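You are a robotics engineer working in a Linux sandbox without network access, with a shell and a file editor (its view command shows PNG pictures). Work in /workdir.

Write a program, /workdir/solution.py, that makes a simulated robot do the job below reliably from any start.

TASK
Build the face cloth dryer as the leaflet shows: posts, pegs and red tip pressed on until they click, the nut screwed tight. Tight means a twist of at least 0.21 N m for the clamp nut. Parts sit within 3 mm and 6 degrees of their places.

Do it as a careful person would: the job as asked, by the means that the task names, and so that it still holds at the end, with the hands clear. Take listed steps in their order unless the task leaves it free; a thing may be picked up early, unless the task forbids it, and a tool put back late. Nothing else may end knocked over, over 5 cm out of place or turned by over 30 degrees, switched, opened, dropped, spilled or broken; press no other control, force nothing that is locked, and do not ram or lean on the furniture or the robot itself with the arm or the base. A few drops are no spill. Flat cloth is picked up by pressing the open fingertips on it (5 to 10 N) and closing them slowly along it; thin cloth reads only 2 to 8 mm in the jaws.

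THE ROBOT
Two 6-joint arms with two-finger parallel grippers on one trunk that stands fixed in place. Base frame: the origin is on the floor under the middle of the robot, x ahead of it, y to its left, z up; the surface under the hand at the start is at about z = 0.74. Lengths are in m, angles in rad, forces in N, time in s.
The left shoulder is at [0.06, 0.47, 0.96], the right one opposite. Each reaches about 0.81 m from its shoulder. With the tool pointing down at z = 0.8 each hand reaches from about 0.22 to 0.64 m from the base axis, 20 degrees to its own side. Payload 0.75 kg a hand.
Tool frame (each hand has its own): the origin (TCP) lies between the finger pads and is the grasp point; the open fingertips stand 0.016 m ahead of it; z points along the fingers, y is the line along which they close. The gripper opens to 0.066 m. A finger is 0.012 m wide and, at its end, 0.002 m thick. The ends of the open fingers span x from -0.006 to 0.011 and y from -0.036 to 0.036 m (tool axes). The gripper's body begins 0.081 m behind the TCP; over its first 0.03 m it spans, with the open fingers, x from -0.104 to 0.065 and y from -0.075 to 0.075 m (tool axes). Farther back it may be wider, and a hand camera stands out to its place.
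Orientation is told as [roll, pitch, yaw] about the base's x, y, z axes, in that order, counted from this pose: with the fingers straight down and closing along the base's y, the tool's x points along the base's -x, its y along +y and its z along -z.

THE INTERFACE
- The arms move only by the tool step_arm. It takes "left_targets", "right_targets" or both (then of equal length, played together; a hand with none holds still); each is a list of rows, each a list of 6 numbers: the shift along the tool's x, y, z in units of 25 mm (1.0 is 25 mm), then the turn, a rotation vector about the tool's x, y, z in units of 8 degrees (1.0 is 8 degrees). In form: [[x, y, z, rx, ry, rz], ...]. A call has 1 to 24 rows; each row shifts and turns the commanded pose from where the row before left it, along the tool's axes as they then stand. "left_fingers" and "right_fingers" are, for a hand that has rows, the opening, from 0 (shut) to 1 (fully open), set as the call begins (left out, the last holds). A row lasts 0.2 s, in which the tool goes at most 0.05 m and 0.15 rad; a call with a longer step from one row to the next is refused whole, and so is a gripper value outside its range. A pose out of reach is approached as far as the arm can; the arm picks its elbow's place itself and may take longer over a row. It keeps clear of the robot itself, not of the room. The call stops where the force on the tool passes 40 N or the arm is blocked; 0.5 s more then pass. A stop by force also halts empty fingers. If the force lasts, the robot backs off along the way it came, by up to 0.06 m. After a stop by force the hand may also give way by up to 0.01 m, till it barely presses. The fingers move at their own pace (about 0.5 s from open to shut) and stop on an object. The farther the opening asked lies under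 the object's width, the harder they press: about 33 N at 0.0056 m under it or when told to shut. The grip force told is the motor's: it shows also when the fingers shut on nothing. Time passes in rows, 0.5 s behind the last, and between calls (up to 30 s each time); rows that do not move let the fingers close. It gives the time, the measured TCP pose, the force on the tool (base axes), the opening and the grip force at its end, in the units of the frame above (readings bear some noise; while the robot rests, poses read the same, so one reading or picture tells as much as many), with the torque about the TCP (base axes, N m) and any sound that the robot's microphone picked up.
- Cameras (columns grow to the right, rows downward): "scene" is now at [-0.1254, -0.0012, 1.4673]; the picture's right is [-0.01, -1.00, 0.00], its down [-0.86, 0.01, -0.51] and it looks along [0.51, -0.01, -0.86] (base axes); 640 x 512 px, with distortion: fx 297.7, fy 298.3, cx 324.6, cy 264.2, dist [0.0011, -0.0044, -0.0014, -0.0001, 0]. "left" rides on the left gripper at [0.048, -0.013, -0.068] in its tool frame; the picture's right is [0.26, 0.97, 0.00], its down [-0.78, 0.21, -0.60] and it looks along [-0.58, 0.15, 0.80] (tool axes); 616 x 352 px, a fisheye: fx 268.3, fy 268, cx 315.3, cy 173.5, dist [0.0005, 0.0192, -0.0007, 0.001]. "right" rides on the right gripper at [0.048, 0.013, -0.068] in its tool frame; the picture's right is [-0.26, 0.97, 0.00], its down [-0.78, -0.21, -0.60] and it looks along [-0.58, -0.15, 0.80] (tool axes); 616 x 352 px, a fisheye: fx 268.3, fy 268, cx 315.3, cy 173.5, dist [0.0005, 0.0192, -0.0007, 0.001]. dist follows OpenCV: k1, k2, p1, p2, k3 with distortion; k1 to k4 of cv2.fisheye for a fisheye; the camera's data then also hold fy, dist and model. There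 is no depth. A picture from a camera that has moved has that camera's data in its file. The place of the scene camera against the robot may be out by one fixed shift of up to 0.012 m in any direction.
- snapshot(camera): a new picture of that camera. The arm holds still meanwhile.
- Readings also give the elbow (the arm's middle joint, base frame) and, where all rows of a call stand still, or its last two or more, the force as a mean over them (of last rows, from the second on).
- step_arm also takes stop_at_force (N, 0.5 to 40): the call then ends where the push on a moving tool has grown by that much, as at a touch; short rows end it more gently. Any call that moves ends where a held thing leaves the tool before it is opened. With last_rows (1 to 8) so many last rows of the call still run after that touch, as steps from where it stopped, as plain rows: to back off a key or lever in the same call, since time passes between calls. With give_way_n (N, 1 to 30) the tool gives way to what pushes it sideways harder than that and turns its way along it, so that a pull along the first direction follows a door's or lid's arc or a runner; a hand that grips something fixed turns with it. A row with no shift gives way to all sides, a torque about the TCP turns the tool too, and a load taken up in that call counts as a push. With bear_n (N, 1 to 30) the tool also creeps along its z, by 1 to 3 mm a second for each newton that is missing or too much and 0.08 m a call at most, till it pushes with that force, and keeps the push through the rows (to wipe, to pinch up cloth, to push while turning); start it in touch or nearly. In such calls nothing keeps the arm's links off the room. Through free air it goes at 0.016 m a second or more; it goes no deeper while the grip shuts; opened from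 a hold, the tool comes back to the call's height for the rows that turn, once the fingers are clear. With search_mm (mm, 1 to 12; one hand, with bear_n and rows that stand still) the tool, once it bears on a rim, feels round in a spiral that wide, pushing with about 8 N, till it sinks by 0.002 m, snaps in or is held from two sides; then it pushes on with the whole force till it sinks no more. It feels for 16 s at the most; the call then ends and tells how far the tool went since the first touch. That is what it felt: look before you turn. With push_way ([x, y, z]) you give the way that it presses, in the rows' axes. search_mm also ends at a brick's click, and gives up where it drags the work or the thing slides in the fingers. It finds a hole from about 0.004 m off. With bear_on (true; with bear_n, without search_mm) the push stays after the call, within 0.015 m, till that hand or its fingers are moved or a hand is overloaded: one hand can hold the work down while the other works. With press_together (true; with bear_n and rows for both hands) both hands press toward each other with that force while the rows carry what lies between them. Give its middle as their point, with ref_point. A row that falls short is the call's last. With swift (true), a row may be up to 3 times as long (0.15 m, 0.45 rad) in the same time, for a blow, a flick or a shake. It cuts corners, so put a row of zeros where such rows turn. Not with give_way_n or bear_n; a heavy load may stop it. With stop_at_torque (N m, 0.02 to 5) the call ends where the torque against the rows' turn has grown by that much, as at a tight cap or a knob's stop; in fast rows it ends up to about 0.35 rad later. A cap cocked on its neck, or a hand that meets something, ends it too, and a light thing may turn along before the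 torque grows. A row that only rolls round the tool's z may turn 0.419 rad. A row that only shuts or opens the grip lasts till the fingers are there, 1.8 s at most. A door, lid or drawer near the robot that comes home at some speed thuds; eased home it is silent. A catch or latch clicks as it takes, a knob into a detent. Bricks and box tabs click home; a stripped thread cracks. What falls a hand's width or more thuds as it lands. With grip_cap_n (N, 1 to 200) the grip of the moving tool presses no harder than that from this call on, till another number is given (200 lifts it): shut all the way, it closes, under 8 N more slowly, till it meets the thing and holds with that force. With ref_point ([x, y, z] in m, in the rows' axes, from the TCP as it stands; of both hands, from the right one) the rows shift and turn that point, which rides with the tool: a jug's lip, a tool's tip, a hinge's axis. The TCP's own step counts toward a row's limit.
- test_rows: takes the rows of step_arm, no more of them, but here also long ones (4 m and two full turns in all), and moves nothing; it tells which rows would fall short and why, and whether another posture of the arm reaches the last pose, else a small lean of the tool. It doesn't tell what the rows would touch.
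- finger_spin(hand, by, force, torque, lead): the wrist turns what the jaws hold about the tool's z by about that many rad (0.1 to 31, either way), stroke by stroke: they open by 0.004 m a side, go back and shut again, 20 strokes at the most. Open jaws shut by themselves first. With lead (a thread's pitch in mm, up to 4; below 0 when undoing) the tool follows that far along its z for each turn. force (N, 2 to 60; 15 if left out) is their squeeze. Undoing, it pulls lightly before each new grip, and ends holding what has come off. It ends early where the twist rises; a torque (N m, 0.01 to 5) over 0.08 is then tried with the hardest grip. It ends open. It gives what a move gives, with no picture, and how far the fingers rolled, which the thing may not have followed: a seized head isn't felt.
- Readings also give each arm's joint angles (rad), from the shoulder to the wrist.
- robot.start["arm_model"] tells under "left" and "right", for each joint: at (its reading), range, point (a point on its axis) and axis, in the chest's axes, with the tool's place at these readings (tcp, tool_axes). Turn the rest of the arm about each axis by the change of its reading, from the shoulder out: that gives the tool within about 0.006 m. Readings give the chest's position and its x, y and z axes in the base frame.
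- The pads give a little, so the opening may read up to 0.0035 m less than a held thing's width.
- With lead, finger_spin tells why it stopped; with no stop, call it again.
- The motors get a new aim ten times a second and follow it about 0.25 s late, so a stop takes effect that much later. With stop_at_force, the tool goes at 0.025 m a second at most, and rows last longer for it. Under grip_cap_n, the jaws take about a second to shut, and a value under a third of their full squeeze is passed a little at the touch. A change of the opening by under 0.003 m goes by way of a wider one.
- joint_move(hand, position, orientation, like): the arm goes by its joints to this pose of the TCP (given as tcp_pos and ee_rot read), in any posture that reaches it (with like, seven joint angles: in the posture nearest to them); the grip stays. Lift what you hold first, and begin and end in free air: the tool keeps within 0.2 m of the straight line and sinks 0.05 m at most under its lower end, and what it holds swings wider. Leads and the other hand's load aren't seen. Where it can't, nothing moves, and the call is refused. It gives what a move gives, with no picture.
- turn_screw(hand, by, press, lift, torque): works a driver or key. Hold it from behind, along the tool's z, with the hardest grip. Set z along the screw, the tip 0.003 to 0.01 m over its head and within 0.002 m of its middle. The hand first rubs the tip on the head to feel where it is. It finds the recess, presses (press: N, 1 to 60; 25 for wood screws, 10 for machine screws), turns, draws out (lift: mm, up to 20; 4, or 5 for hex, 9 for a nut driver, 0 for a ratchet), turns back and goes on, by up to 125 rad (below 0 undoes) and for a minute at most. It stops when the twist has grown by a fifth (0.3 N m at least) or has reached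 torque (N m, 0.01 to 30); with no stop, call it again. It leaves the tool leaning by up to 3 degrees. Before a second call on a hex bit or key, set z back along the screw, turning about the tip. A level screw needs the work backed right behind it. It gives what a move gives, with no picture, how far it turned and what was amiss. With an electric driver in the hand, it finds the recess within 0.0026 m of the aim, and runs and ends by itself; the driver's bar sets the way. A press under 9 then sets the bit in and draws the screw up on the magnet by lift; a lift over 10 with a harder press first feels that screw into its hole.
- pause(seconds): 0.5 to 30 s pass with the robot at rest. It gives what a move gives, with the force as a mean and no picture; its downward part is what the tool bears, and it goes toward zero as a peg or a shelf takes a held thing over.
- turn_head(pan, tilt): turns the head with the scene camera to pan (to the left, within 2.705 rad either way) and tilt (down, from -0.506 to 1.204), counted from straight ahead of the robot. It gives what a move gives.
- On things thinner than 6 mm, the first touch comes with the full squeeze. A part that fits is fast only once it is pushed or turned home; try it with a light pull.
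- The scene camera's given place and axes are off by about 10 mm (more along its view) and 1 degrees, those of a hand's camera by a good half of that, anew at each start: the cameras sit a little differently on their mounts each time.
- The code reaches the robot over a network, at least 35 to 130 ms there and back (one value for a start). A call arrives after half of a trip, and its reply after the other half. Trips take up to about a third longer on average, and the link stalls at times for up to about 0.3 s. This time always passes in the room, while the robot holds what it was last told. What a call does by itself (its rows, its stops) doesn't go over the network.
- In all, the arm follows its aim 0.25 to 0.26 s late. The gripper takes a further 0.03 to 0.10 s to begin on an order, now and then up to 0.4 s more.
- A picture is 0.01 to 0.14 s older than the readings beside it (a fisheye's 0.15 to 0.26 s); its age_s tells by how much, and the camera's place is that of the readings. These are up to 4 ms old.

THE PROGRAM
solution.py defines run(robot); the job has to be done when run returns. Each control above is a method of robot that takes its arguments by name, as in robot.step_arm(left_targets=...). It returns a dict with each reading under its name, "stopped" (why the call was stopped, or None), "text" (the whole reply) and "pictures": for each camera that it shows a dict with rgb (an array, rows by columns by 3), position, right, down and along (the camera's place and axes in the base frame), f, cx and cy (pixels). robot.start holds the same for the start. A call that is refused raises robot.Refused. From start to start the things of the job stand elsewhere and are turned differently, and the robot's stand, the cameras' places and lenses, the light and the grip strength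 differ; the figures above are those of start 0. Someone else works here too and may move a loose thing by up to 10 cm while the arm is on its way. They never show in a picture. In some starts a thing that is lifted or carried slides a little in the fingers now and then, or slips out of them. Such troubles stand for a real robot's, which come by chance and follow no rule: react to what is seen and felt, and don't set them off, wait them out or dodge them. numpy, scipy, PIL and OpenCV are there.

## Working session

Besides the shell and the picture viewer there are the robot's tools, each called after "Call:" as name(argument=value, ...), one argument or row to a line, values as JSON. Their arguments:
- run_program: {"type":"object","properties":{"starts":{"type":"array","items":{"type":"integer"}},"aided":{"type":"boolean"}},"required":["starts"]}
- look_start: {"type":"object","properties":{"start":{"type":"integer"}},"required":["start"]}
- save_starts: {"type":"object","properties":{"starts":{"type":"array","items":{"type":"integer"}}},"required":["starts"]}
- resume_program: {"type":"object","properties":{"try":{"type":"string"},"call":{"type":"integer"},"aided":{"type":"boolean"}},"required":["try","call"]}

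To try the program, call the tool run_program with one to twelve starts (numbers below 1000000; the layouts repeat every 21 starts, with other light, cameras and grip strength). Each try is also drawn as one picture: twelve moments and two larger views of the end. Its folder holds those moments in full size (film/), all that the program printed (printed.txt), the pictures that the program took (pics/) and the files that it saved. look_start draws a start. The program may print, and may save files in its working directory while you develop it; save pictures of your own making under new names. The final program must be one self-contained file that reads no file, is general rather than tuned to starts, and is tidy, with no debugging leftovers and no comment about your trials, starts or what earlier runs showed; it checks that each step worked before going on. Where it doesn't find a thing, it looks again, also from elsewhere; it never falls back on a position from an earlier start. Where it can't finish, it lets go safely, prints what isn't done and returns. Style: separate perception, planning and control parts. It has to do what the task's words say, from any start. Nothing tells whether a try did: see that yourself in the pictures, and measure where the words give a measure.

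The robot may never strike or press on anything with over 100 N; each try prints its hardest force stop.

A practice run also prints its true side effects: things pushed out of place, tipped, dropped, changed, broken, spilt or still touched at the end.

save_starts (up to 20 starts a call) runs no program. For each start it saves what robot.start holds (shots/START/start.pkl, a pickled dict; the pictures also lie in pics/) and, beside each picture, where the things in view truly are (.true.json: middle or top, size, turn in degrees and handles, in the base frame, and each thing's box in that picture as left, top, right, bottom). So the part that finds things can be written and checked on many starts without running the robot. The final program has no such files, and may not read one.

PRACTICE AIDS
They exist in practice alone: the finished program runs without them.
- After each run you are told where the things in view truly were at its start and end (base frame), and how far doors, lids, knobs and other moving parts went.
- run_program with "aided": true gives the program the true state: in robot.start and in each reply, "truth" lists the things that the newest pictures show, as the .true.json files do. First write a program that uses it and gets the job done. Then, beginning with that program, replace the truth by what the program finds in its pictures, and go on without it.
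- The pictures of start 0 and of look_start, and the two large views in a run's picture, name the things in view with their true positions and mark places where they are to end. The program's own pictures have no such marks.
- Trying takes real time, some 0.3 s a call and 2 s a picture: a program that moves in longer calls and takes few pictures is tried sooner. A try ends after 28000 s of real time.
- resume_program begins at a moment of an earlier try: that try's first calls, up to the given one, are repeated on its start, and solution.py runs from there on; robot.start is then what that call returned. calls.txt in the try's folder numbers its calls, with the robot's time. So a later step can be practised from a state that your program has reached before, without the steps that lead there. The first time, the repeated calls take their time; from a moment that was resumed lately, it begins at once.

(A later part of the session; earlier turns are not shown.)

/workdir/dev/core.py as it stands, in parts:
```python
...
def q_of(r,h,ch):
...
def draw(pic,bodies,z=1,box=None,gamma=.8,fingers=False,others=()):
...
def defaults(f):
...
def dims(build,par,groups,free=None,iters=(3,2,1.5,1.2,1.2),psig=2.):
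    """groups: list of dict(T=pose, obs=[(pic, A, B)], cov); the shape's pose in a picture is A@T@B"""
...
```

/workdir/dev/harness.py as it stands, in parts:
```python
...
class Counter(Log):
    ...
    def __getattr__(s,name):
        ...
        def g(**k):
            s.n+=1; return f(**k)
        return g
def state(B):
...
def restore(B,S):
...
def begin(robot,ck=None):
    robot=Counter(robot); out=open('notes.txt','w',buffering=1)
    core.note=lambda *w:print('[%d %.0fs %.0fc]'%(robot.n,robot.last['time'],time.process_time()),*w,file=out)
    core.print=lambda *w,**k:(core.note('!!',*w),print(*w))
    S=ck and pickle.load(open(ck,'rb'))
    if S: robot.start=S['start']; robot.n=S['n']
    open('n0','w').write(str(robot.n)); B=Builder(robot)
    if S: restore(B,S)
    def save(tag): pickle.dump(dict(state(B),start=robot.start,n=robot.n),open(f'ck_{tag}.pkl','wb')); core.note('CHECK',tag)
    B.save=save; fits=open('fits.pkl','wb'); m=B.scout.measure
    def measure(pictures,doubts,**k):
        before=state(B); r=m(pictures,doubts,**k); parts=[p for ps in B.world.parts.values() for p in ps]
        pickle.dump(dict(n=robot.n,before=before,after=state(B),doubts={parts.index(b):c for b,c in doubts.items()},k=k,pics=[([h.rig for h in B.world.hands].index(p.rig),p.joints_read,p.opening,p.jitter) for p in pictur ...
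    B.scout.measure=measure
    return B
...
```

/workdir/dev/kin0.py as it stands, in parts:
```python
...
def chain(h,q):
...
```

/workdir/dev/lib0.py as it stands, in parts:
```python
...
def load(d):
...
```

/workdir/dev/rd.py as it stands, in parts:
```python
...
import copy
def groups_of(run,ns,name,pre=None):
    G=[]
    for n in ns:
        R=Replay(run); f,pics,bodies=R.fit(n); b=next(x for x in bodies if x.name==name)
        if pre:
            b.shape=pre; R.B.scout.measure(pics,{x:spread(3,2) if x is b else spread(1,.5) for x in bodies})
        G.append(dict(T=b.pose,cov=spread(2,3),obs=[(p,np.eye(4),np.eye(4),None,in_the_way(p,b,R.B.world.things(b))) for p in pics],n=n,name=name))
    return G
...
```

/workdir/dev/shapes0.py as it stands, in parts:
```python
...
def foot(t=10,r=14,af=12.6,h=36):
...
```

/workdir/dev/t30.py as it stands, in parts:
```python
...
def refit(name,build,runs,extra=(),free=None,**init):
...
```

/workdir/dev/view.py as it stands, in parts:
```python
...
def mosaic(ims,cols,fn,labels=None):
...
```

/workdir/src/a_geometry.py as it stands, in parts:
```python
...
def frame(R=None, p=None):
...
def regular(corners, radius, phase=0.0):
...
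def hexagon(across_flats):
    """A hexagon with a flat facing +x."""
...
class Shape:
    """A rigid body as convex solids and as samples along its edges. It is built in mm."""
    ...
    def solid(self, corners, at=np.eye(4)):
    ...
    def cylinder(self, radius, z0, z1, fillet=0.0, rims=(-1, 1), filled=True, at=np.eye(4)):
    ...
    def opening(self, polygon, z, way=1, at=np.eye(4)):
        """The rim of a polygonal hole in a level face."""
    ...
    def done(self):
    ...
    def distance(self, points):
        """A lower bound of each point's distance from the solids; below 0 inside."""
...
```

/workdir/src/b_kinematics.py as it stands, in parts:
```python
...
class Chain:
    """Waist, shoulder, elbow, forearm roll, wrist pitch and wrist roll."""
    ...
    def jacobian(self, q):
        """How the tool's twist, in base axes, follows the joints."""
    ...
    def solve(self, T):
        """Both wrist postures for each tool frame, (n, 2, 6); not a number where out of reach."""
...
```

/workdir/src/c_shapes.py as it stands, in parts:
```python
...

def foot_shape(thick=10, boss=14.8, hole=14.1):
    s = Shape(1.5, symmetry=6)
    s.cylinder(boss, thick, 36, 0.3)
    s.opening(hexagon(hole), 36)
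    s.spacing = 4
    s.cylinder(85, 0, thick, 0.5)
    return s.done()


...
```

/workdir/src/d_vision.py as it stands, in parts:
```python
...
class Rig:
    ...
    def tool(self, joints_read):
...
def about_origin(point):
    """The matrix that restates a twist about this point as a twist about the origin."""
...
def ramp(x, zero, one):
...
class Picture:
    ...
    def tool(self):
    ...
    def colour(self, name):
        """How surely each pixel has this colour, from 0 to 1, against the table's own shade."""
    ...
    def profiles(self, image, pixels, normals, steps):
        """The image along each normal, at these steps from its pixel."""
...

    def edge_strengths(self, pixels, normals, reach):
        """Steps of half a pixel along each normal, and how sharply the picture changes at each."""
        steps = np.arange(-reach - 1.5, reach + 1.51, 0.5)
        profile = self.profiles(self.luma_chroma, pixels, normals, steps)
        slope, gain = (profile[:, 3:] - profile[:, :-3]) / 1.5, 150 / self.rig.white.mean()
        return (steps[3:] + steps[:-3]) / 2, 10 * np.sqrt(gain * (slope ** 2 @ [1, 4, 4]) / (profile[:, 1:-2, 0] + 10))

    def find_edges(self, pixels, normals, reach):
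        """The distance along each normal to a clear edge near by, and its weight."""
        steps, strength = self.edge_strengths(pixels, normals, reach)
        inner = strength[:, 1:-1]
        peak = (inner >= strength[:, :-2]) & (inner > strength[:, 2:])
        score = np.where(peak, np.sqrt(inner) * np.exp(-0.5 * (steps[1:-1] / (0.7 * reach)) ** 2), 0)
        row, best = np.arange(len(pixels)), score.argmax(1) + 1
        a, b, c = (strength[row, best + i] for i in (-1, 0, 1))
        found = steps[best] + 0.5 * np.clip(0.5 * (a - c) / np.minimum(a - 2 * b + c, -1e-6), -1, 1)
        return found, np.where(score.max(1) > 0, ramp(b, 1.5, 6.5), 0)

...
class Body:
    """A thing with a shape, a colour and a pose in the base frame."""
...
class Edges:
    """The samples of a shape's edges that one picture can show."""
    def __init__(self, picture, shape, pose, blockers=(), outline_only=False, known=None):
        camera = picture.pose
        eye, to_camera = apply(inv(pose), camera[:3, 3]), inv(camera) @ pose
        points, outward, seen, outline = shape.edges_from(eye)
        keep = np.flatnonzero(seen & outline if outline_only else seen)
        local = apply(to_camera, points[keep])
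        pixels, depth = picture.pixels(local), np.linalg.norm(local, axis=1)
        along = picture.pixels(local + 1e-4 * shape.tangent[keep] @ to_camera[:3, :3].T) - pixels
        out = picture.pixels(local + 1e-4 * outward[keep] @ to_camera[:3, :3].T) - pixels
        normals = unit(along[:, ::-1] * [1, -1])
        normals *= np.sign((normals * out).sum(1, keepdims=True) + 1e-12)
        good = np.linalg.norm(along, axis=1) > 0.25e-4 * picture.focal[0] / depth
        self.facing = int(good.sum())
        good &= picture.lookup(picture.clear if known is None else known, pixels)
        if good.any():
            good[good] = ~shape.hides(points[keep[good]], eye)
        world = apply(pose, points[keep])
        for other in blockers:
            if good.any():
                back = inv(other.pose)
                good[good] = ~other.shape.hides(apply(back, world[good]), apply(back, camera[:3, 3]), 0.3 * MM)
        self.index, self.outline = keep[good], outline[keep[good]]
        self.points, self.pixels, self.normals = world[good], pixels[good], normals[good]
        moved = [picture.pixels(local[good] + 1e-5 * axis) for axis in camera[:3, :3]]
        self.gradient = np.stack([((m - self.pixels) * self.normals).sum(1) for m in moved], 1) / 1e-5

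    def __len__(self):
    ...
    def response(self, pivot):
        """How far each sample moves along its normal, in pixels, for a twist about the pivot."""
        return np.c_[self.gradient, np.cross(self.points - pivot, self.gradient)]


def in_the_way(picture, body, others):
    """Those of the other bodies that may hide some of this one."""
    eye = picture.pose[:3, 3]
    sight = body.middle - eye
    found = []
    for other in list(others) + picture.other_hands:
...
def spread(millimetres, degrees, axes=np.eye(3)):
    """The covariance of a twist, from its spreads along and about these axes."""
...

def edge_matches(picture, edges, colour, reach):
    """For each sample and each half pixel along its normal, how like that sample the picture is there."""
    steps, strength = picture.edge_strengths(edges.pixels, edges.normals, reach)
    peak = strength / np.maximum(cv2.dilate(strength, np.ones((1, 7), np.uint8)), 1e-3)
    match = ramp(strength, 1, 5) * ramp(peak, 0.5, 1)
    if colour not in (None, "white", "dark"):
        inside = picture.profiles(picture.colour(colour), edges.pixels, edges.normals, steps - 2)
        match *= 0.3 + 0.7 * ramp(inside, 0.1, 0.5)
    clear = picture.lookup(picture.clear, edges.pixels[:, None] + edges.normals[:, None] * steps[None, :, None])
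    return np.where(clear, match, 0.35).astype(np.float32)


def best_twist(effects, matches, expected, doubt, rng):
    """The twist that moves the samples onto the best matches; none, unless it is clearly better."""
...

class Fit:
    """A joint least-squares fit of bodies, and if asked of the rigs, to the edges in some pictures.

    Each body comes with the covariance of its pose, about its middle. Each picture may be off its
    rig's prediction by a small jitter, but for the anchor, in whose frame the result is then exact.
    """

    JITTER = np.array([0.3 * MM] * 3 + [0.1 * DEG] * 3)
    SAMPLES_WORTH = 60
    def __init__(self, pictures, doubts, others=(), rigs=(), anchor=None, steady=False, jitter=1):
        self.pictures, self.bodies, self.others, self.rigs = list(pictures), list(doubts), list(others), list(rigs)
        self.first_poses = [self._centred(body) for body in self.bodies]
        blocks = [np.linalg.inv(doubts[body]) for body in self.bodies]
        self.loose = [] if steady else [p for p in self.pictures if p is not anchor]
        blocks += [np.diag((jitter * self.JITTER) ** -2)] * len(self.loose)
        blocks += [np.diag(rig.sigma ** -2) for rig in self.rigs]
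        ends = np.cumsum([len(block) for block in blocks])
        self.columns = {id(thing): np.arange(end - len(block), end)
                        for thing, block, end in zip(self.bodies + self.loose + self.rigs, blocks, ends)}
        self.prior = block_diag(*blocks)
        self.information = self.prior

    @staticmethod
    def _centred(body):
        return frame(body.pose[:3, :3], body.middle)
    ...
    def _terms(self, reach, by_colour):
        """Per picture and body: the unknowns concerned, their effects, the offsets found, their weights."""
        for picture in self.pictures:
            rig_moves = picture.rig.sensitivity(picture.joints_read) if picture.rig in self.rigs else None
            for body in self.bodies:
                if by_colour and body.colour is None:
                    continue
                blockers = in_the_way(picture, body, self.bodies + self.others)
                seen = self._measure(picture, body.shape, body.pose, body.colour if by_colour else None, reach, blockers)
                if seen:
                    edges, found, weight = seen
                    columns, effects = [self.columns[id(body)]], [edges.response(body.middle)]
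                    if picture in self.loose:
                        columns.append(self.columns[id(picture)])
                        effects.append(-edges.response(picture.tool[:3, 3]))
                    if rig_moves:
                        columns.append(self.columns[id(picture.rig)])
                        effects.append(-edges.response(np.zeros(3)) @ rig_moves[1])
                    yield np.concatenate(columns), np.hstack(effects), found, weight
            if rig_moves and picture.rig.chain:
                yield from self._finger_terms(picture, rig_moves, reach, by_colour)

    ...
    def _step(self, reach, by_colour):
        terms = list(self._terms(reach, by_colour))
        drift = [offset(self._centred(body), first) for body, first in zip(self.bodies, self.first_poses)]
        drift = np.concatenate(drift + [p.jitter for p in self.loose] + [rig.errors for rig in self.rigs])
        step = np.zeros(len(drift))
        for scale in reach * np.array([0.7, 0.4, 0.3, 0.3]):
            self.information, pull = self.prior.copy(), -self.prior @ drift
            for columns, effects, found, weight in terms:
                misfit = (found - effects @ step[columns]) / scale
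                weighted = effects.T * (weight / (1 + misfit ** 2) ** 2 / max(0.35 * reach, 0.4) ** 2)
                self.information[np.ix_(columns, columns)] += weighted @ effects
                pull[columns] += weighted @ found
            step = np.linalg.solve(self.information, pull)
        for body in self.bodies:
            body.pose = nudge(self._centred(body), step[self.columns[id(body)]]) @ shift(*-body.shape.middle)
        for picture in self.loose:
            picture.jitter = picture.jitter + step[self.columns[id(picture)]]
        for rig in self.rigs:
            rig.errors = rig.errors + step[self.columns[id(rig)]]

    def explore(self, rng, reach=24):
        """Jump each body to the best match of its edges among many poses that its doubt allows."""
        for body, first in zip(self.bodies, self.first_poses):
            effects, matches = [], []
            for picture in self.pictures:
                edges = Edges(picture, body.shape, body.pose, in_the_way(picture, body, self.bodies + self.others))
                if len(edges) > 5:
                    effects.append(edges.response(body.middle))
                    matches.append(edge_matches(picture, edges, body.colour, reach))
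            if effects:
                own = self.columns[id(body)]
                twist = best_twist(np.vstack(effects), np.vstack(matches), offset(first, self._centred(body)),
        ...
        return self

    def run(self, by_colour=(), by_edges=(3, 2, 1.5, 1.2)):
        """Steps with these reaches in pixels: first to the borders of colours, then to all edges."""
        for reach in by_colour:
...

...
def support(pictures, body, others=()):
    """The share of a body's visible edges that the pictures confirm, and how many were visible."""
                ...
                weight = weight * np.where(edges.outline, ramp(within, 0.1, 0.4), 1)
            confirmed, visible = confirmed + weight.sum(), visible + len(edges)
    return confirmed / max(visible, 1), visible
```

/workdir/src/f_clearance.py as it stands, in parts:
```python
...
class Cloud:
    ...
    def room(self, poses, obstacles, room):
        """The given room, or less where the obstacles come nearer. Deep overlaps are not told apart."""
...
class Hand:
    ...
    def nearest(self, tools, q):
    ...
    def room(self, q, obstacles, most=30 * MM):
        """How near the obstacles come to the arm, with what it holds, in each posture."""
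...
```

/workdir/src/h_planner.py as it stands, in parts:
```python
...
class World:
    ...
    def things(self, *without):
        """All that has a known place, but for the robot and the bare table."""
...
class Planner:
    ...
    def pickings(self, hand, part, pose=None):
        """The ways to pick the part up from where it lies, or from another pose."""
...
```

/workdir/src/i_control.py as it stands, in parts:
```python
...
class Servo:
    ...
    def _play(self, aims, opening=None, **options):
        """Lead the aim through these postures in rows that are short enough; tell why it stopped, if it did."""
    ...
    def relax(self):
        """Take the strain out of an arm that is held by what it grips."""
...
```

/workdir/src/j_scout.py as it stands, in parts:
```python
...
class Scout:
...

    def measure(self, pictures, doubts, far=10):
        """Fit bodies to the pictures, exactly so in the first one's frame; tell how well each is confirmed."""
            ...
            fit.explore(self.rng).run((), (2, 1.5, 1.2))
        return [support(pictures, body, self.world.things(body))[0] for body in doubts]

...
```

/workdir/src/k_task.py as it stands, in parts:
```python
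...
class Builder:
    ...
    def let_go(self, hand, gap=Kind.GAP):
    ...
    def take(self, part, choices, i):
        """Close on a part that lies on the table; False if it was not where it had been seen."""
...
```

View /workdir/v/a.png

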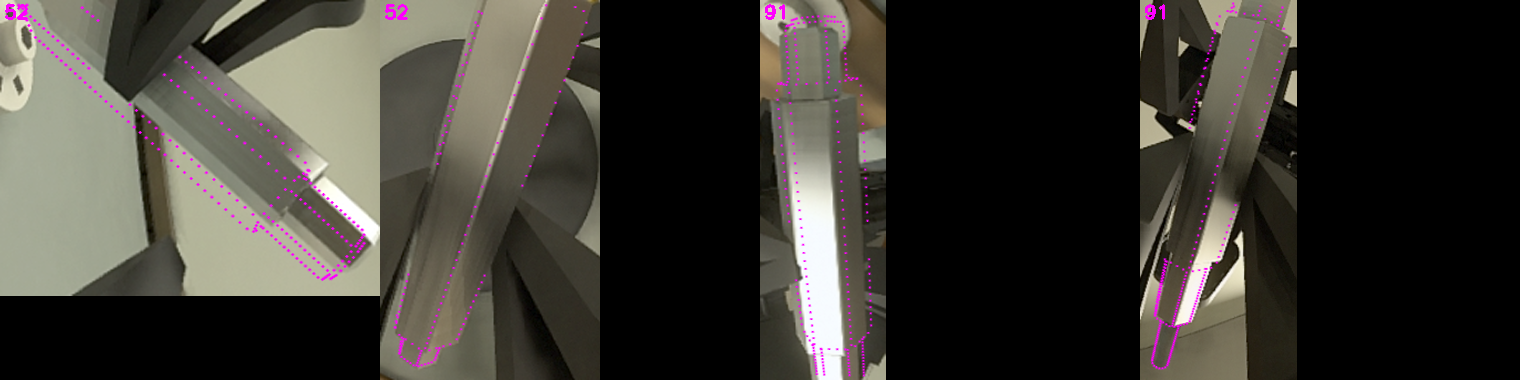

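```bash
cd /workdir; python - <<'EOF'
p='src/d_vision.py'; s=open(p).read()
# picture: oriented edge maps
a=s.index("    def edge_strengths(self"); b=s.index("        inner = strength[:, 1:-1]")
s=s[:a]+'''    def edge_nearness(self):
        """For eight directions of the normal: 1 on a clear edge of that direction, fading with distance."""
        smooth = cv2.GaussianBlur(self.luma_chroma, (0, 0), 0.6)
        du, dv = (cv2.Scharr(smooth, -1, *order, scale=1 / 32) for order in ((1, 0), (0, 1)))
        gain = 150 / self.rig.white.mean() / (smooth[..., 0] + 10)
        squares = np.array([(np.cos(a) * du + np.sin(a) * dv) ** 2 @ [1, 4, 4] * gain for a in np.arange(8) * np.pi / 8], np.float32)
        most, near = squares.max(0) + 1e-9, np.ones((3, 3), np.uint8)
        crest = ramp(10 * np.sqrt(most), 0.8, 4) * ramp(most / cv2.dilate(most, near), 0.4, 0.9)
        maps = np.where(self.clear, crest * (squares / most) ** 4, 0.3).astype(np.float32)
        for layer in maps:
            for _ in range(9):
                np.maximum(layer, 0.72 * cv2.dilate(layer, near), out=layer)
        return maps

    def find_edges(self, pixels, normals, reach):
        """The distance along each normal to a clear edge near by, and its weight."""
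        steps = np.arange(-reach - 1.5, reach + 1.51, 0.5)
        profile = self.profiles(self.luma_chroma, pixels, normals, steps)
        slope, steps = (profile[:, 3:] - profile[:, :-3]) / 1.5, (steps[3:] + steps[:-3]) / 2
        gain = 150 / self.rig.white.mean()
        strength = 10 * np.sqrt(gain * (slope ** 2 @ [1, 4, 4]) / (profile[:, 1:-2, 0] + 10))
'''+s[b:]
s=s.replace('''        self.gradient = np.stack([((m - self.pixels) * self.normals).sum(1) for m in moved], 1) / 1e-5
''','''        self.motion = (np.stack(moved, 2) - self.pixels[..., None]) / 1e-5
        self.gradient = np.einsum("ij,ijk->ik", self.normals, self.motion)
''')
s=s.replace('''        return np.c_[self.gradient, np.cross(self.points - pivot, self.gradient)]
''','''        return np.c_[self.gradient, np.cross(self.points - pivot, self.gradient)]

    def shares(self, pivot):
        """Weights that add up to 1; samples that tell what few others tell weigh more."""
        effects = self.response(pivot) * np.repeat([2 * MM, 3 * DEG], 3)
        leverage = (effects @ np.linalg.inv(effects.T @ effects + 3 * np.eye(6)) * effects).sum(1)
        return 0.6 * leverage / leverage.sum() + 0.4 / len(self)
''')
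a=s.index("def edge_matches("); b=s.index("class Fit:")
s=s[:a]+'''def best_twist(picture, nearness, edges, body, doubt, rng):
    """Of the twists about the body's middle that the doubt allows, the one that best matches its edges."""
    motion = np.concatenate([edges.motion, np.cross((edges.points - body.middle)[:, None], edges.motion)], 2)
    direction = np.round(np.arctan2(*edges.normals.T[::-1]) / np.pi * 8).astype(int) % 8
    worth, stiffness = min(70, 0.7 * len(edges)) * edges.shares(body.middle), np.linalg.inv(doubt)
    tinted = body.colour in ("teal", "yellow", "red")
    tint = 0.3 + 0.7 * ramp(picture.colour(body.colour), 0.1, 0.5) if tinted else None
    inward = (-2 * edges.normals * edges.outline[:, None]).round().astype(int)

    def score(twists):
        at = edges.pixels + (twists @ motion.reshape(-1, 6).T).reshape(len(twists), -1, 2)
        at = np.clip(at + 0.5, 2, picture.size - 3).astype(int)
        match = nearness[direction, at[..., 1], at[..., 0]]
        if tinted:
            match *= tint[at[..., 1] + inward[:, 1], at[..., 0] + inward[:, 0]]
        return match @ worth - 2 * np.sqrt(1 + (twists @ stiffness * twists).sum(1))

    effects = edges.response(body.middle)
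    twists = rng.normal(size=(2500, 6)) @ np.linalg.cholesky(doubt).T * rng.uniform(0, 2, (2500, 1))
    scores = score(twists)
    for keep, pixels in ((200, 3), (140, 2.5), (100, 2), (70, 1.5), (50, 1), (35, 1), (25, 0.7), (15, 0.5)):
        scatter = np.linalg.inv(stiffness + effects.T @ effects / len(effects) / pixels ** 2)
        steps = rng.normal(size=(keep, 14, 6)) @ np.linalg.cholesky(scatter).T * rng.random((keep, 14, 1))
        steps[:, 0] = 0
        tried = twists[np.argsort(-scores)[:keep], None] + steps
        scores = score(tried.reshape(-1, 6)).reshape(keep, -1)
        twists, scores = tried[np.arange(keep), scores.argmax(1)], scores.max(1)
    return twists[scores.argmax()]


'''+s[b:]
s=s.replace('''        self.information = self.prior

''','''        self.information = self.prior
        self.unmatched = []

''',1)
s=s.replace("                if by_colour and body.colour is None:\n","                if (by_colour and body.colour is None) or (picture, body) in self.unmatched:\n")
s=s.replace('''            step = np.linalg.solve(self.information, pull)
        for body''','''            step = np.linalg.solve(self.information, pull)
        self._take(step)

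    def _take(self, step):
        for body''')
a=s.index("    def explore("); b=s.index("    def run(self")
s=s[:a]+'''    def lock_on(self, rng):
        """Match each body in each picture in turn, searching as widely as the earlier matches leave room."""
        self.unmatched = list(product(self.pictures, self.bodies))
        for picture in self.pictures:
            nearness = picture.edge_nearness()
            for body in self.bodies:
                self.unmatched.remove((picture, body))
                edges = Edges(picture, body.shape, body.pose, in_the_way(picture, body, self.bodies + self.others))
                if len(edges) < 12:
                    continue
                relative = np.zeros((6, len(self.prior)))
                relative[:, self.columns[id(body)]] = np.eye(6)
                if picture in self.loose:
                    relative[:, self.columns[id(picture)]] = -about_origin(picture.tool[:3, 3] - body.middle)
                gain = np.linalg.solve(self.information, relative.T)
                doubt = relative @ gain
                twist = best_twist(picture, nearness, edges, body, doubt + spread(0.3, 0.3), rng)
                self._take(gain @ np.linalg.solve(doubt, twist))
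                self.run((), (2, 1.5))
        return self

'''+s[b:]
s=s.replace('''            confirmed, visible = confirmed + weight.sum(), visible + len(edges)''','''            confirmed, visible = confirmed + weight @ edges.shares(body.middle) * len(edges), visible + len(edges)''')
open(p,'w').write(s)
p='src/j_scout.py'; s=open(p).read()
a=s.index("    def measure("); b=s.index("        return [support(pictures")
s=s[:a]+'''    def measure(self, pictures, doubts, anchor=0, far=None):
        """Fit bodies to the pictures, exactly so in one picture's frame; tell how well each is confirmed."""
        Fit(pictures, doubts, self.world.things(*doubts), anchor=pictures[anchor], jitter=7).lock_on(self.rng).run((), (1.5, 1.2, 1.2))
'''+s[b:]
open(p,'w').write(s)
EOF
cd dev; python fv.py 014 40 52 81 91 96 127 redo=1 z=300 c=5;  python fv.py 012 132 135 143 158 101 111 redo=1 z=250 c=6 >&2; cp ../v/a.png ../v/b.png; python fv.py 014 40 52 81 91 96 127 redo=1 z=300 c=5 >/dev/null
```

```text
40 [0.92] [0.97] [ 3.1 -0.8  0.3 -0.8 -0.9  3. ] 0.1s
52 [0.55] [0.81] [ 1.9  0.8  5.1  0.2 -1.2  1.9] 0.2s
81 [0.86] [0.91] [ 0.3  1.5 -0.3  0.1  0.1 -0.1] 0.1s
91 [0.65] [0.74] [-0.2 -1.4  4.7 -1.7 -0.3 -0.3] 0.2s
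96 [0.77] [0.78] [-0.8  2.3  3.9  2.  -0.2 -1.2] 0.2s
127 [0.8] [0.76] [-0.1 -2.7 -1.2  0.2  0.7 -0.2] 0.2s132 [0.68 0.75] [0.81 0.82] [-0.5 -1.5 -0.5 -1.3  1.3 -0. ] [-1.1  1.1 -0.4  0.   0.1 -0.1] 0.2s
135 [0.67 0.82] [0.82 0.81] [ 1.8 -0.7  0.3 -0.5 -0.3  0. ] [ 0.5 -0.5  0.4 -0.4  0.2 -0.2] 0.2s
143 [0.58 0.77] [0.85 0.74] [1.1 3.4 2.  2.9 0.3 0.8] [ 0.2  0.1 -0.4  0.3  0.2 -0.5] 0.2s
158 [0.62 0.78] [0.77 0.83] [0.8 0.8 6.5 1.1 0.6 0.3] [ 0.4 -0.4 -0.7  0.3 -0.2  0.4] 0.2s
101 [0.81 0.95] [0.79 0.95] [ 0.8  0.8  1.6  0.  -0.2 -0.3] [ 1.5 -1.7 -1.3  0.5 -0.1 -0.1] 0.3s
111 [0.78 0.75] [0.78 0.71] [ 0.9  0.8  0.2  1.8  0.7 -0.4] [ 0.2  0.3  1.  -0.4 -0.9 -0.6] 0.3s
```

View /workdir/v/a.png

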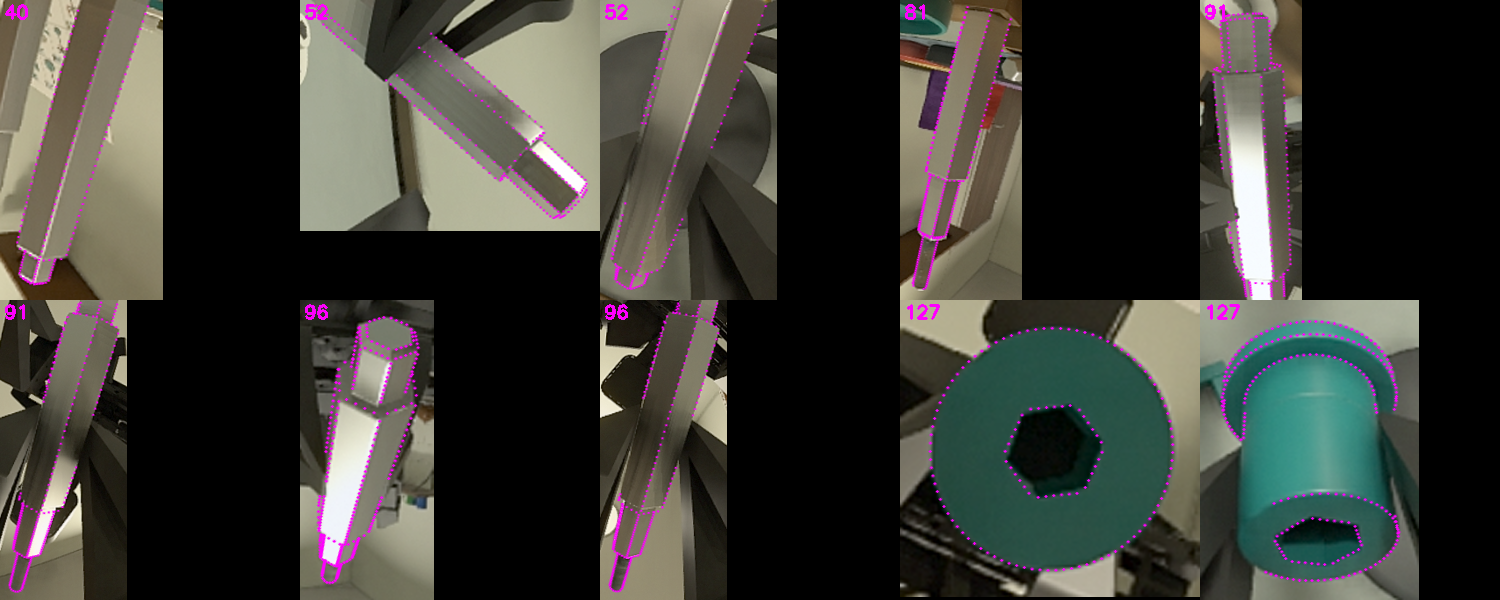

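```bash
cd /workdir/dev; sed -i 's/spread(3,2) if x is b/spread(6,3) if x is b/' rd.py; sed -i "s/b.shape=pre; R.B/b.shape=pre; [setattr(p,'jitter',np.zeros(6)) for p in pics]; R.B/" rd.py; python - <<'EOF'
from t30 import *
A=[]
A.append(refit('short post',short_post_shape,['014','013'],[('012',[132,135,143,151])]))
A.append(refit('threaded post',threaded_post_shape,['014']))
A.append(refit('coupler',coupler_shape,['014'],[('012',[221,233,236])]))
A.append(refit('nut',nut_shape,['015']))
A.append(refit('red tip',tip_shape,['015']))
A.append(refit('arm',arm_shape,['015','012']))
A.append(refit('peg',peg_shape,['015']))
A.append(refit('dish',dish_shape,['015','012'],[('012',[101,104,111,115])]))
A.append(refit('cover',cover_shape,['015']))
A.append(refit('hub',hub_shape,['015']))
F=groups_of('012',[51,70,101,104,132,135,143],'foot',foot_shape()); dims(foot_shape,defaults(foot_shape),F)
ims=[]
for G,s in A[3:7]:
    for g in G[:4]:
        p=g['obs'][0][0]; ims.append(draw(p,[Body('',s,pose=g['T'])],250,'auto',gamma=.6,others=g['obs'][0][4]))
mosaic(ims,6,'/workdir/v/a.png')
EOF
python -c "
import json,glob
j=json.load(open(glob.glob('/workdir/shots/0/pics/*scene.true.json')[0]))
for t in (j if isinstance(j,list) else j.get('things',j))[:20]: print({k:v for k,v in t.items() if 'box' not in k})
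" | cut -c1-250 | sort -u -k2,3
```

```text
short_post_shape lb=21.99, lt=16.10, ab=14.03, at=12.08, body=19.00, c=1.47, t=1.51, L=132.98 | mad 0.21
short_post_shape lb=21.98, lt=16.07, ab=14.03, at=12.11, body=19.02, c=1.41, t=1.54, L=132.76 | mad 0.21
threaded_post_shape lb=16.02, ab=13.02, zh=91.81, zt=126.04, af=14.09, r=3.88, body=18.99, c=1.38, t=1.39, L=162.03 | mad 0.25
threaded_post_shape lb=16.03, ab=13.03, zh=91.65, zt=126.01, af=14.11, r=3.89, body=19.01, c=1.35, t=1.42, L=162.01 | mad 0.24
coupler_shape flange=4.71, body=13.46, hole=13.34, low=12.28 | mad 0.25
coupler_shape flange=4.77, body=13.48, hole=13.36, low=12.27 | mad 0.24
nut_shape r=15.56, h=13.14, hole=4.17, collar=9.77, under=3.52, sink=4.81 | mad 0.42
nut_shape r=15.49, h=13.25, hole=4.19, collar=9.75, under=3.65, sink=4.81 | mad 0.41
tip_shape r=8.48, h=15.40, f=0.22, sink=4.72 | mad 0.18
tip_shape r=8.50, h=15.27, f=0.09, sink=4.74 | mad 0.18
arm_shape h=9.59, w=8.55, tw=9.76, tl=10.85, td=15.88, pr=3.34, ph=10.80, px=94.45, end=99.72, start=5.03, f=-0.03, c=0.45, t=0.96, pf=0.67(0.2) | mad 0.20
arm_shape h=9.47, w=8.51, tw=9.75, tl=10.80, td=15.88, pr=3.36, ph=10.95, px=94.44, end=99.66, start=4.95, f=-0.20(0.2), c=0.41, t=0.94, pf=0.62(0.2) | mad 0.20
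peg_shape xb=15.91, top=27.86, L=63.60, w=10.14, jo=4.53, ji=-0.68, to=7.81, ti=5.20, mi=2.01, mo=6.15, ch=13.64, r=7.50, f=-0.10, sink=3.80 | mad 0.25
peg_shape xb=15.90, top=27.84, L=63.60, w=10.26, jo=4.53, ji=-0.63, to=7.83, ti=5.14, mi=2.04, mo=6.15, ch=13.55, r=7.51, f=-0.28, sink=3.86 | mad 0.24
dish_shape wall=2.73, floor=5.60, collar=20.22, hole=15.48 | mad 0.21
dish_shape wall=2.74, floor=5.60, collar=20.21, hole=15.48 | mad 0.21
cover_shape disc=2.63, cap=18.30, hole=4.50 | mad 0.29
cover_shape disc=2.75, cap=18.32, hole=4.52 | mad 0.29
hub_shape face=20.09, boss=13.93, hole=14.29, out=28.04, long=11.25, wide=10.20 | mad 0.22
hub_shape face=20.09, boss=13.93, hole=14.29, out=28.04, long=11.25, wide=10.19 | mad 0.22
foot_shape thick=8.76, boss=14.87, hole=14.14 | mad 0.15
{'name': 'arm hub', 'centre': [0.663, 0.113, 0.766], 'size': [0.084, 0.084, 0.036], 'yaw': 81.0, 'tilt': 0, 'foot_top_z': [0.748, 0.784]}
{'name': 'drip dish', 'centre': [0.577, 0.288, 0.757], 'size': [0.14, 0.14, 0.018], 'yaw': 2.0, 'tilt': 0, 'foot_top_z': [0.748, 0.766]}
{'name': 'dryer arm', 'centre': [0.403, -0.279, 0.753], 'size': [0.106, 0.01, 0.037], 'yaw': -86.0, 'tilt': 90, 'foot_top_z': [0.748, 0.758]}
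{'name': 'dryer foot', 'centre': [0.587, -0.046, 0.758], 'size': [0.17, 0.17, 0.036], 'yaw': -85.0, 'tilt': 0, 'foot_top_z': [0.74, 0.776]}
{'name': 'hanging peg', 'centre': [0.628, -0.379, 0.755], 'size': [0.031, 0.015, 0.064], 'yaw': 73.0, 'tilt': 90, 'foot_top_z': [0.746, 0.764]}
{'name': 'hub cover', 'centre': [0.467, 0.147, 0.756], 'size': [0.08, 0.08, 0.016], 'yaw': 58.0, 'tilt': 0, 'foot_top_z': [0.748, 0.764]}
{'name': 'post coupler', 'centre': [0.416, 0.026, 0.759], 'size': [0.036, 0.036, 0.038], 'yaw': -106.0, 'tilt': 0, 'foot_top_z': [0.74, 0.778]}
{'name': 'short post', 'centre': [0.468, 0.335, 0.814], 'size': [0.019, 0.022, 0.133], 'yaw': -90.0, 'tilt': 0, 'foot_top_z': [0.748, 0.881]}
{'name': 'threaded post', 'centre': [0.468, 0.275, 0.829], 'size': [0.019, 0.022, 0.162], 'yaw': -90.0, 'tilt': 0, 'foot_top_z': [0.748, 0.91]}
```

View /workdir/v/a.png

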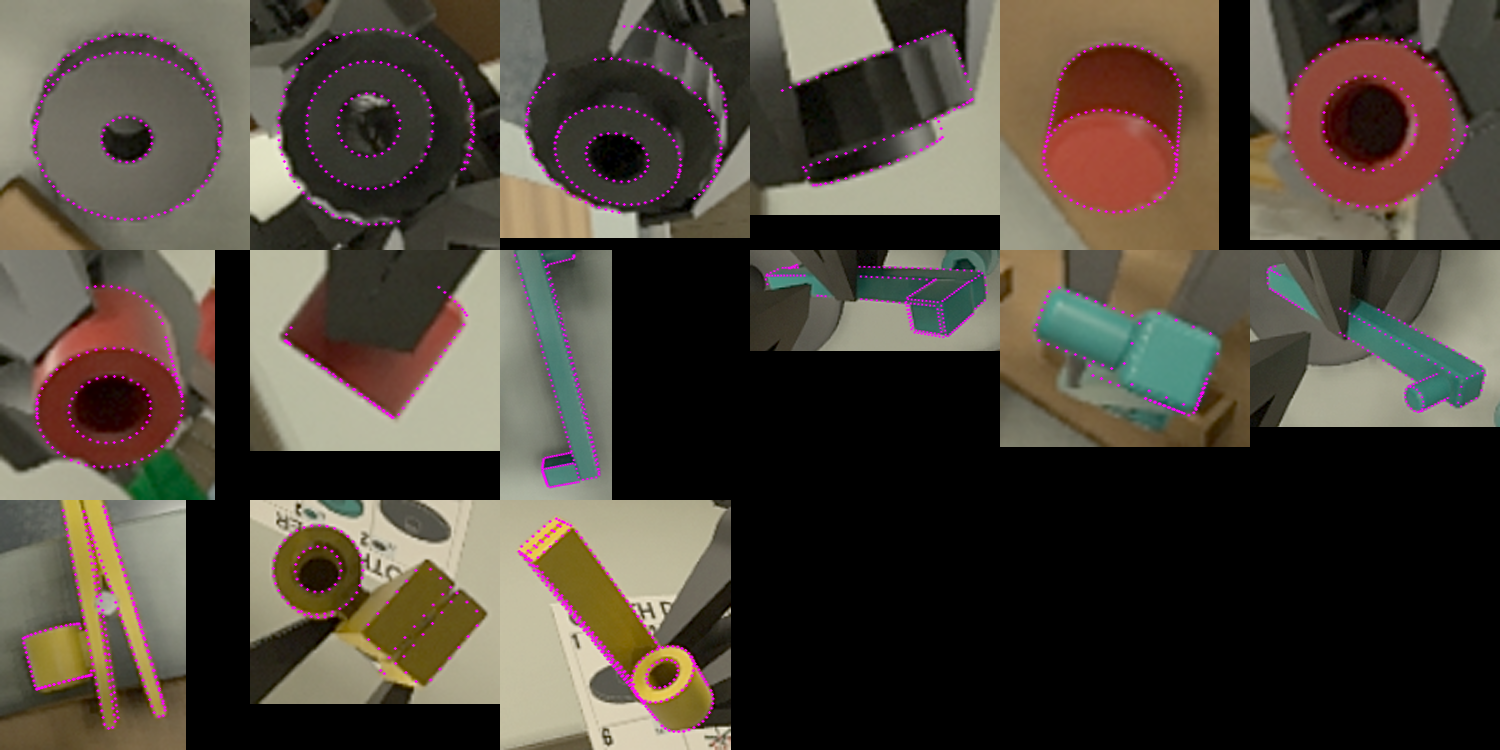

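```bash
cd /workdir; python - <<'EOF'
import json,glob,collections,re
S=collections.defaultdict(set)
for f in glob.glob('/workdir/shots/*/pics/*.true.json'):
    j=json.load(open(f))
    for t in (j if isinstance(j,list) else j.get('things',j)): S[t['name']].add(tuple(t['size']))
print(dict(S))
p='src/c_shapes.py'; s=open(p).read()
def setp(name,**k):
    global s
    a=s.index("def %s("%name); b=s.index("\n",a); l=s[a:b]
    for n,v in k.items():
        l,c=re.subn(r'\b%s=[-\d.]+'%n,'%s=%s'%(n,v),l); assert c==1,(name,n)
    s=s[:a]+l+s[b:]
setp('short_post_shape',c=1.5,t=1.5)
setp('threaded_post_shape',zh=91.6,c=1.4,t=1.4)
setp('coupler_shape',flange=4.8,body=13.5,low=12.3)
setp('nut_shape',r=15.5,h=13.2,hole=4.2,collar=9.75,under=3.6,sink=4.8)
setp('tip_shape',h=15.4,f=0.2,sink=4.7)
setp('arm_shape',h=9.7,w=8.6,tw=9.75,tl=10.85,td=15.9,pr=3.3,ph=10.9,px=94.4,end=99.8,start=5.2,f=0.2,c=1.0,t=1.0,pf=0.7)
setp('peg_shape',xb=15.9,top=27.9,w=10.3,jo=4.5,ji=0.2,to=7.8,ti=5.1,mi=2.0,ch=13.7,r=7.5,f=0.1,sink=3.9)
setp('dish_shape',floor=5.6,collar=20.2,hole=15.5)
setp('cover_shape',disc=2.7,cap=18.3,hole=4.5)
setp('hub_shape',out=28,long=11.25,wide=10.2,hole=14.3)
open(p,'w').write(s)
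EOF
cd dev; python fv.py 012 39 51 70 101 redo=1 z=380 c=4 raw=1 full=1 g=.55
```

```text
{'dryer foot': {(0.17, 0.17, 0.036)}, 'drip dish': {(0.14, 0.14, 0.018)}, 'arm hub': {(0.084, 0.084, 0.036)}, 'dryer arm': {(0.106, 0.01, 0.037)}, 'hub cover': {(0.08, 0.08, 0.016)}, 'short post': {(0.019, 0.022, 0.133)}, 'post coupler': {(0.036, 0.036, 0.038)}, 'threaded post': {(0.019, 0.022, 0.162)}, 'hanging peg': {(0.031, 0.015, 0.064)}}
39 [0.82] [0.82] [-0.1  0.9  0.9  1.3 -0.1 -0.1] 0.1s
51 [0.56] [0.67] [ 1.7  1.5  1.6 -0.3 -0.2  0.8] 0.1s
70 [0.77] [0.84] [-0.2  0.2 -0.7 -0.7  1.9  3. ] 0.1s
101 [0.81 0.95] [0.81 0.95] [ 0.8  0.8  1.6  0.  -0.2 -0.3] [ 1.6 -1.8 -1.3  0.6 -0.1 -0.1] 0.4s
```

View /workdir/v/a.png

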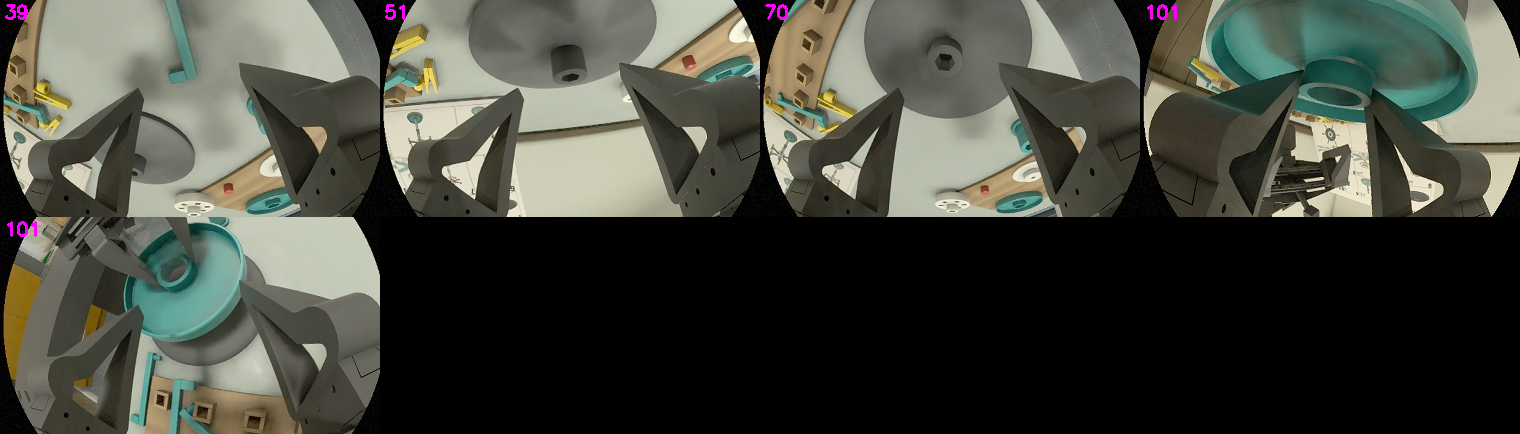

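```bash
cd /workdir/dev; python - <<'EOF'
from fv import *
X=[];Y=[]
for d in glob.glob('/workdir/runs/0[01]*'):
    if not os.path.exists(d+'/log.pkl') or int(d.split('/')[-1][:3])<7: continue
    L=load(d); aim={'left':None,'right':None}
    for nm,k,r in L[1:]:
        if nm=='snapshot' or 'left_force' not in r: continue
        for h in aim:
            ch=Chain((.06,.47 if h=='left' else -.47,.96))
            if nm=='joint_move' and k['hand']==h: a=k['orientation']; aim[h]=frame(rz(a[2])@ry(a[1])@rx(a[0])@UPRIGHT,k['position'])
            elif nm=='step_arm' and h+'_targets' in k:
                if r['stopped'] or 'bear_n' in k or 'out of reach' in r['text'] or 'give_way_n' in k: aim[h]=None
                if aim[h] is not None:
                    for row in np.array(k[h+'_targets']): aim[h]=aim[h]@frame(rot(row[3:]*8*DEG),row[:3]*.025)
            else: continue
            if aim[h] is None: continue
            q=q_of(r,h,ch); qa=ch.nearest(aim[h],q)
            if abs(q[4])>.3 and np.isfinite(qa).all(): X.append(qa-q); Y.append(-ch.jacobian(q).T@np.r_[r[h+'_force'],r[h+'_wrist_torque']])
    del L
X=np.array(X);Y=np.array(Y); print(len(X))
for j in range(6):
    s=theilslopes(Y[:,j],X[:,j]); print(j,np.round(s[:4],2),'corr %.2f'%np.corrcoef(X[:,j],Y[:,j])[0,1],np.percentile(X[:,j]*1e3,[2,25,50,75,98]).round(1),np.percentile(Y[:,j],[2,25,50,75,98]).round(2))
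EOF
```

```text
200
0 [15.16  0.02 -1.39 34.47] corr 0.08 [-6.3 -2.3  0.2  2.8  7.8] [-1.45 -0.22  0.02  0.29  1.72]
1 [59.82  0.72 47.3  71.17] corr 0.59 [-35.7 -27.6 -16.9  -5.1   5.6] [-2.6  -1.38 -0.29  0.47  1.65]
2 [172.24   1.49 150.78 195.14] corr 0.71 [-28.4 -14.2  -8.   -1.9   5.9] [-3.74 -1.68  0.11  1.56  3.19]
3 [11.49 -0.    6.77 16.77] corr 0.31 [-16.9  -4.   -0.4   3.6  12.7] [-0.6  -0.13 -0.01  0.1   0.89]
4 [-16.95   0.18 -53.34  20.27] corr -0.11 [-12.6  -4.   -0.3   3.4  10.2] [-2.46 -0.95  0.19  1.1   2.65]
5 [ 0.92  0.   -0.43  2.15] corr 0.09 [-12.9  -3.7   0.    2.9  14.1] [-0.1  -0.03  0.    0.04  0.09]
```

```bash
cd /workdir; python - <<'EOF'
p='src/c_shapes.py'; s=open(p).read()
a=s.index("def foot_shape("); b=s.index("\n\n\n",a)
s=s[:a]+'''def foot_shape(thick=8.7, dome=12, boss=14.87, hole=14.15):
    s = Shape(1.5, symmetry=6)
    s.cylinder(boss, dome, 36, 0.3)
    s.opening(hexagon(hole), 36)
    s.solid([[*p, z] for radius, z in ((85, thick), (22, dome)) for p in regular(20, radius)])
    s.spacing = 4
    s.cylinder(85, 0, thick, 0.5)
    return s.done()'''+s[b:]
open(p,'w').write(s)
p='dev/harness.py'; s=open(p).read()
s=s.replace("            s.n+=1; return f(**k)\n","            s.n+=1; r=f(**k)\n            if s.B: pickle.dump((s.n,[(v.aim,v.aim_known) for v in s.B.servos.values()]),s._a); s._a.flush()\n            return r\n").replace("    n=0\n","    n=0; B=None\n")
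s=s.replace("    if S: restore(B,S)\n","    if S: restore(B,S)\n    robot.B=B; robot._a=open('aims.pkl','wb')\n")
open(p,'w').write(s)
EOF
cat > solution.py <<'EOF'
import sys; sys.path.insert(0,'/workdir/dev')
from harness import *
def run(robot):
    B=begin(robot,'/workdir/runs/012_start0/ck_foot.pkl'); W=B.world; out=[]
    K=np.array([43,200,200,10.4,30,10.4])
    for hand in W.hands[::-1]:
        ch=B.planner.pickings(hand,W.foot); i=np.argmin(ch.costs+3*np.abs(W.foot.kind.grips[:,2,2]+.76))
        B.take(W.foot,ch,i); s=B.servos[hand]; q0=hand.joints; a0=q0+s.trail.mean(0); J=hand.rig.chain.jacobian(q0)
        for t in range(30):
            w=np.r_[B.rng.normal(size=2)*3,-B.rng.uniform(0,14),B.rng.normal(size=3)*.15]
            s._play([a0+J.T@w/K]*4); r=B.link.robot.last; h=hand.name
            out.append((s.aim,hand.joints,-hand.rig.chain.jacobian(hand.joints).T@np.r_[r[h+'_force'],r[h+'_wrist_torque']],w,r[h+'_force'],r.get(h+'_mean force')))
        s.relax(); B.let_go(hand)
    pickle.dump(out,open('k.pkl','wb'))
EOF
```

```text
(no output)
```

Call:
resume_program(
  try="012_start0",
  call=86,
)

```text
start 0: the program crashed; ended at 266 s after 76 calls; force stops 0; side effects: none; picture: runs/016_start0/film.png
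truly, at the start (base frame, m): dryer foot middle [0.587, -0.046, 0.758], turned -85.0 degrees; drip dish middle [0.577, 0.288, 0.757], turned 2.0 degrees; arm hub middle [0.663, 0.113, 0.766], turned 81.0 degrees; dryer arm middle [0.403, -0.279, 0.753], turned -86.0 degrees; dryer arm middle [0.343, -0.253, 0.745], turned 91.0 degrees; dryer arm middle [0.451, -0.291, 0.753], turned 148.0 degrees; dryer arm middle [0.319, -0.477, 0.742], turned -56.0 degrees; dryer arm middle [0.621, -0.257, 0.753], turned -68.0 degrees; dryer arm middle [0.404, -0.095, 0.745], turned -131.0 degrees; hub cover middle [0.467, 0.147, 0.756], turned 58.0 degrees; short post middle [0.468, 0.335, 0.814], turned -90.0 degrees; post coupler middle [0.416, 0.026, 0.759], turned -106.0 degrees; threaded post middle [0.468, 0.275, 0.829], turned -90.0 degrees; hanging peg middle [0.628, -0.379, 0.755], turned 73.0 degrees; hanging peg middle [0.558, -0.197, 0.747], turned 14.0 degrees; hanging peg middle [0.625, -0.2, 0.747], turned 67.0 degrees
truly, at the end (base frame, m): dryer foot middle [0.416, -0.135, 0.758], turned -81.0 degrees; drip dish middle [0.577, 0.288, 0.757], turned 2.0 degrees; arm hub middle [0.663, 0.113, 0.766], turned 81.0 degrees; dryer arm middle [0.403, -0.279, 0.753], turned -86.0 degrees; dryer arm middle [0.343, -0.253, 0.745], turned 91.0 degrees; dryer arm middle [0.451, -0.291, 0.753], turned 148.0 degrees; dryer arm middle [0.319, -0.477, 0.742], turned -56.0 degrees; dryer arm middle [0.621, -0.257, 0.753], turned -68.0 degrees; dryer arm middle [0.41, -0.597, 0.745], turned 163.0 degrees; short post middle [0.468, 0.335, 0.814], turned -90.0 degrees; post coupler middle [0.416, 0.026, 0.759], turned -106.0 degrees; threaded post middle [0.468, 0.275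, 0.829], turned -90.0 degrees; hanging peg middle [0.628, -0.379, 0.755], turned 73.0 degrees; hanging peg middle [0.558, -0.197, 0.747], turned 14.0 degrees; hanging peg middle [0.625, -0.2, 0.747], turned 67.0 degrees; hanging peg middle [0.674, -0.331, 0.755], turned 34.0 degrees
Traceback (most recent call last):
  File "solution.py", line 13, in run
    s.relax(); B.let_go(hand)
               ~~~~~~~~^^^^^^
  File "/workdir/src/k_task.py", line 44, in let_go
    servo.fingers(hand.width + 2 * gap)
                  ~~~~~~~~~~~^~~~~~~~~
TypeError: unsupported operand type(s) for +: 'NoneType' and 'float'
```

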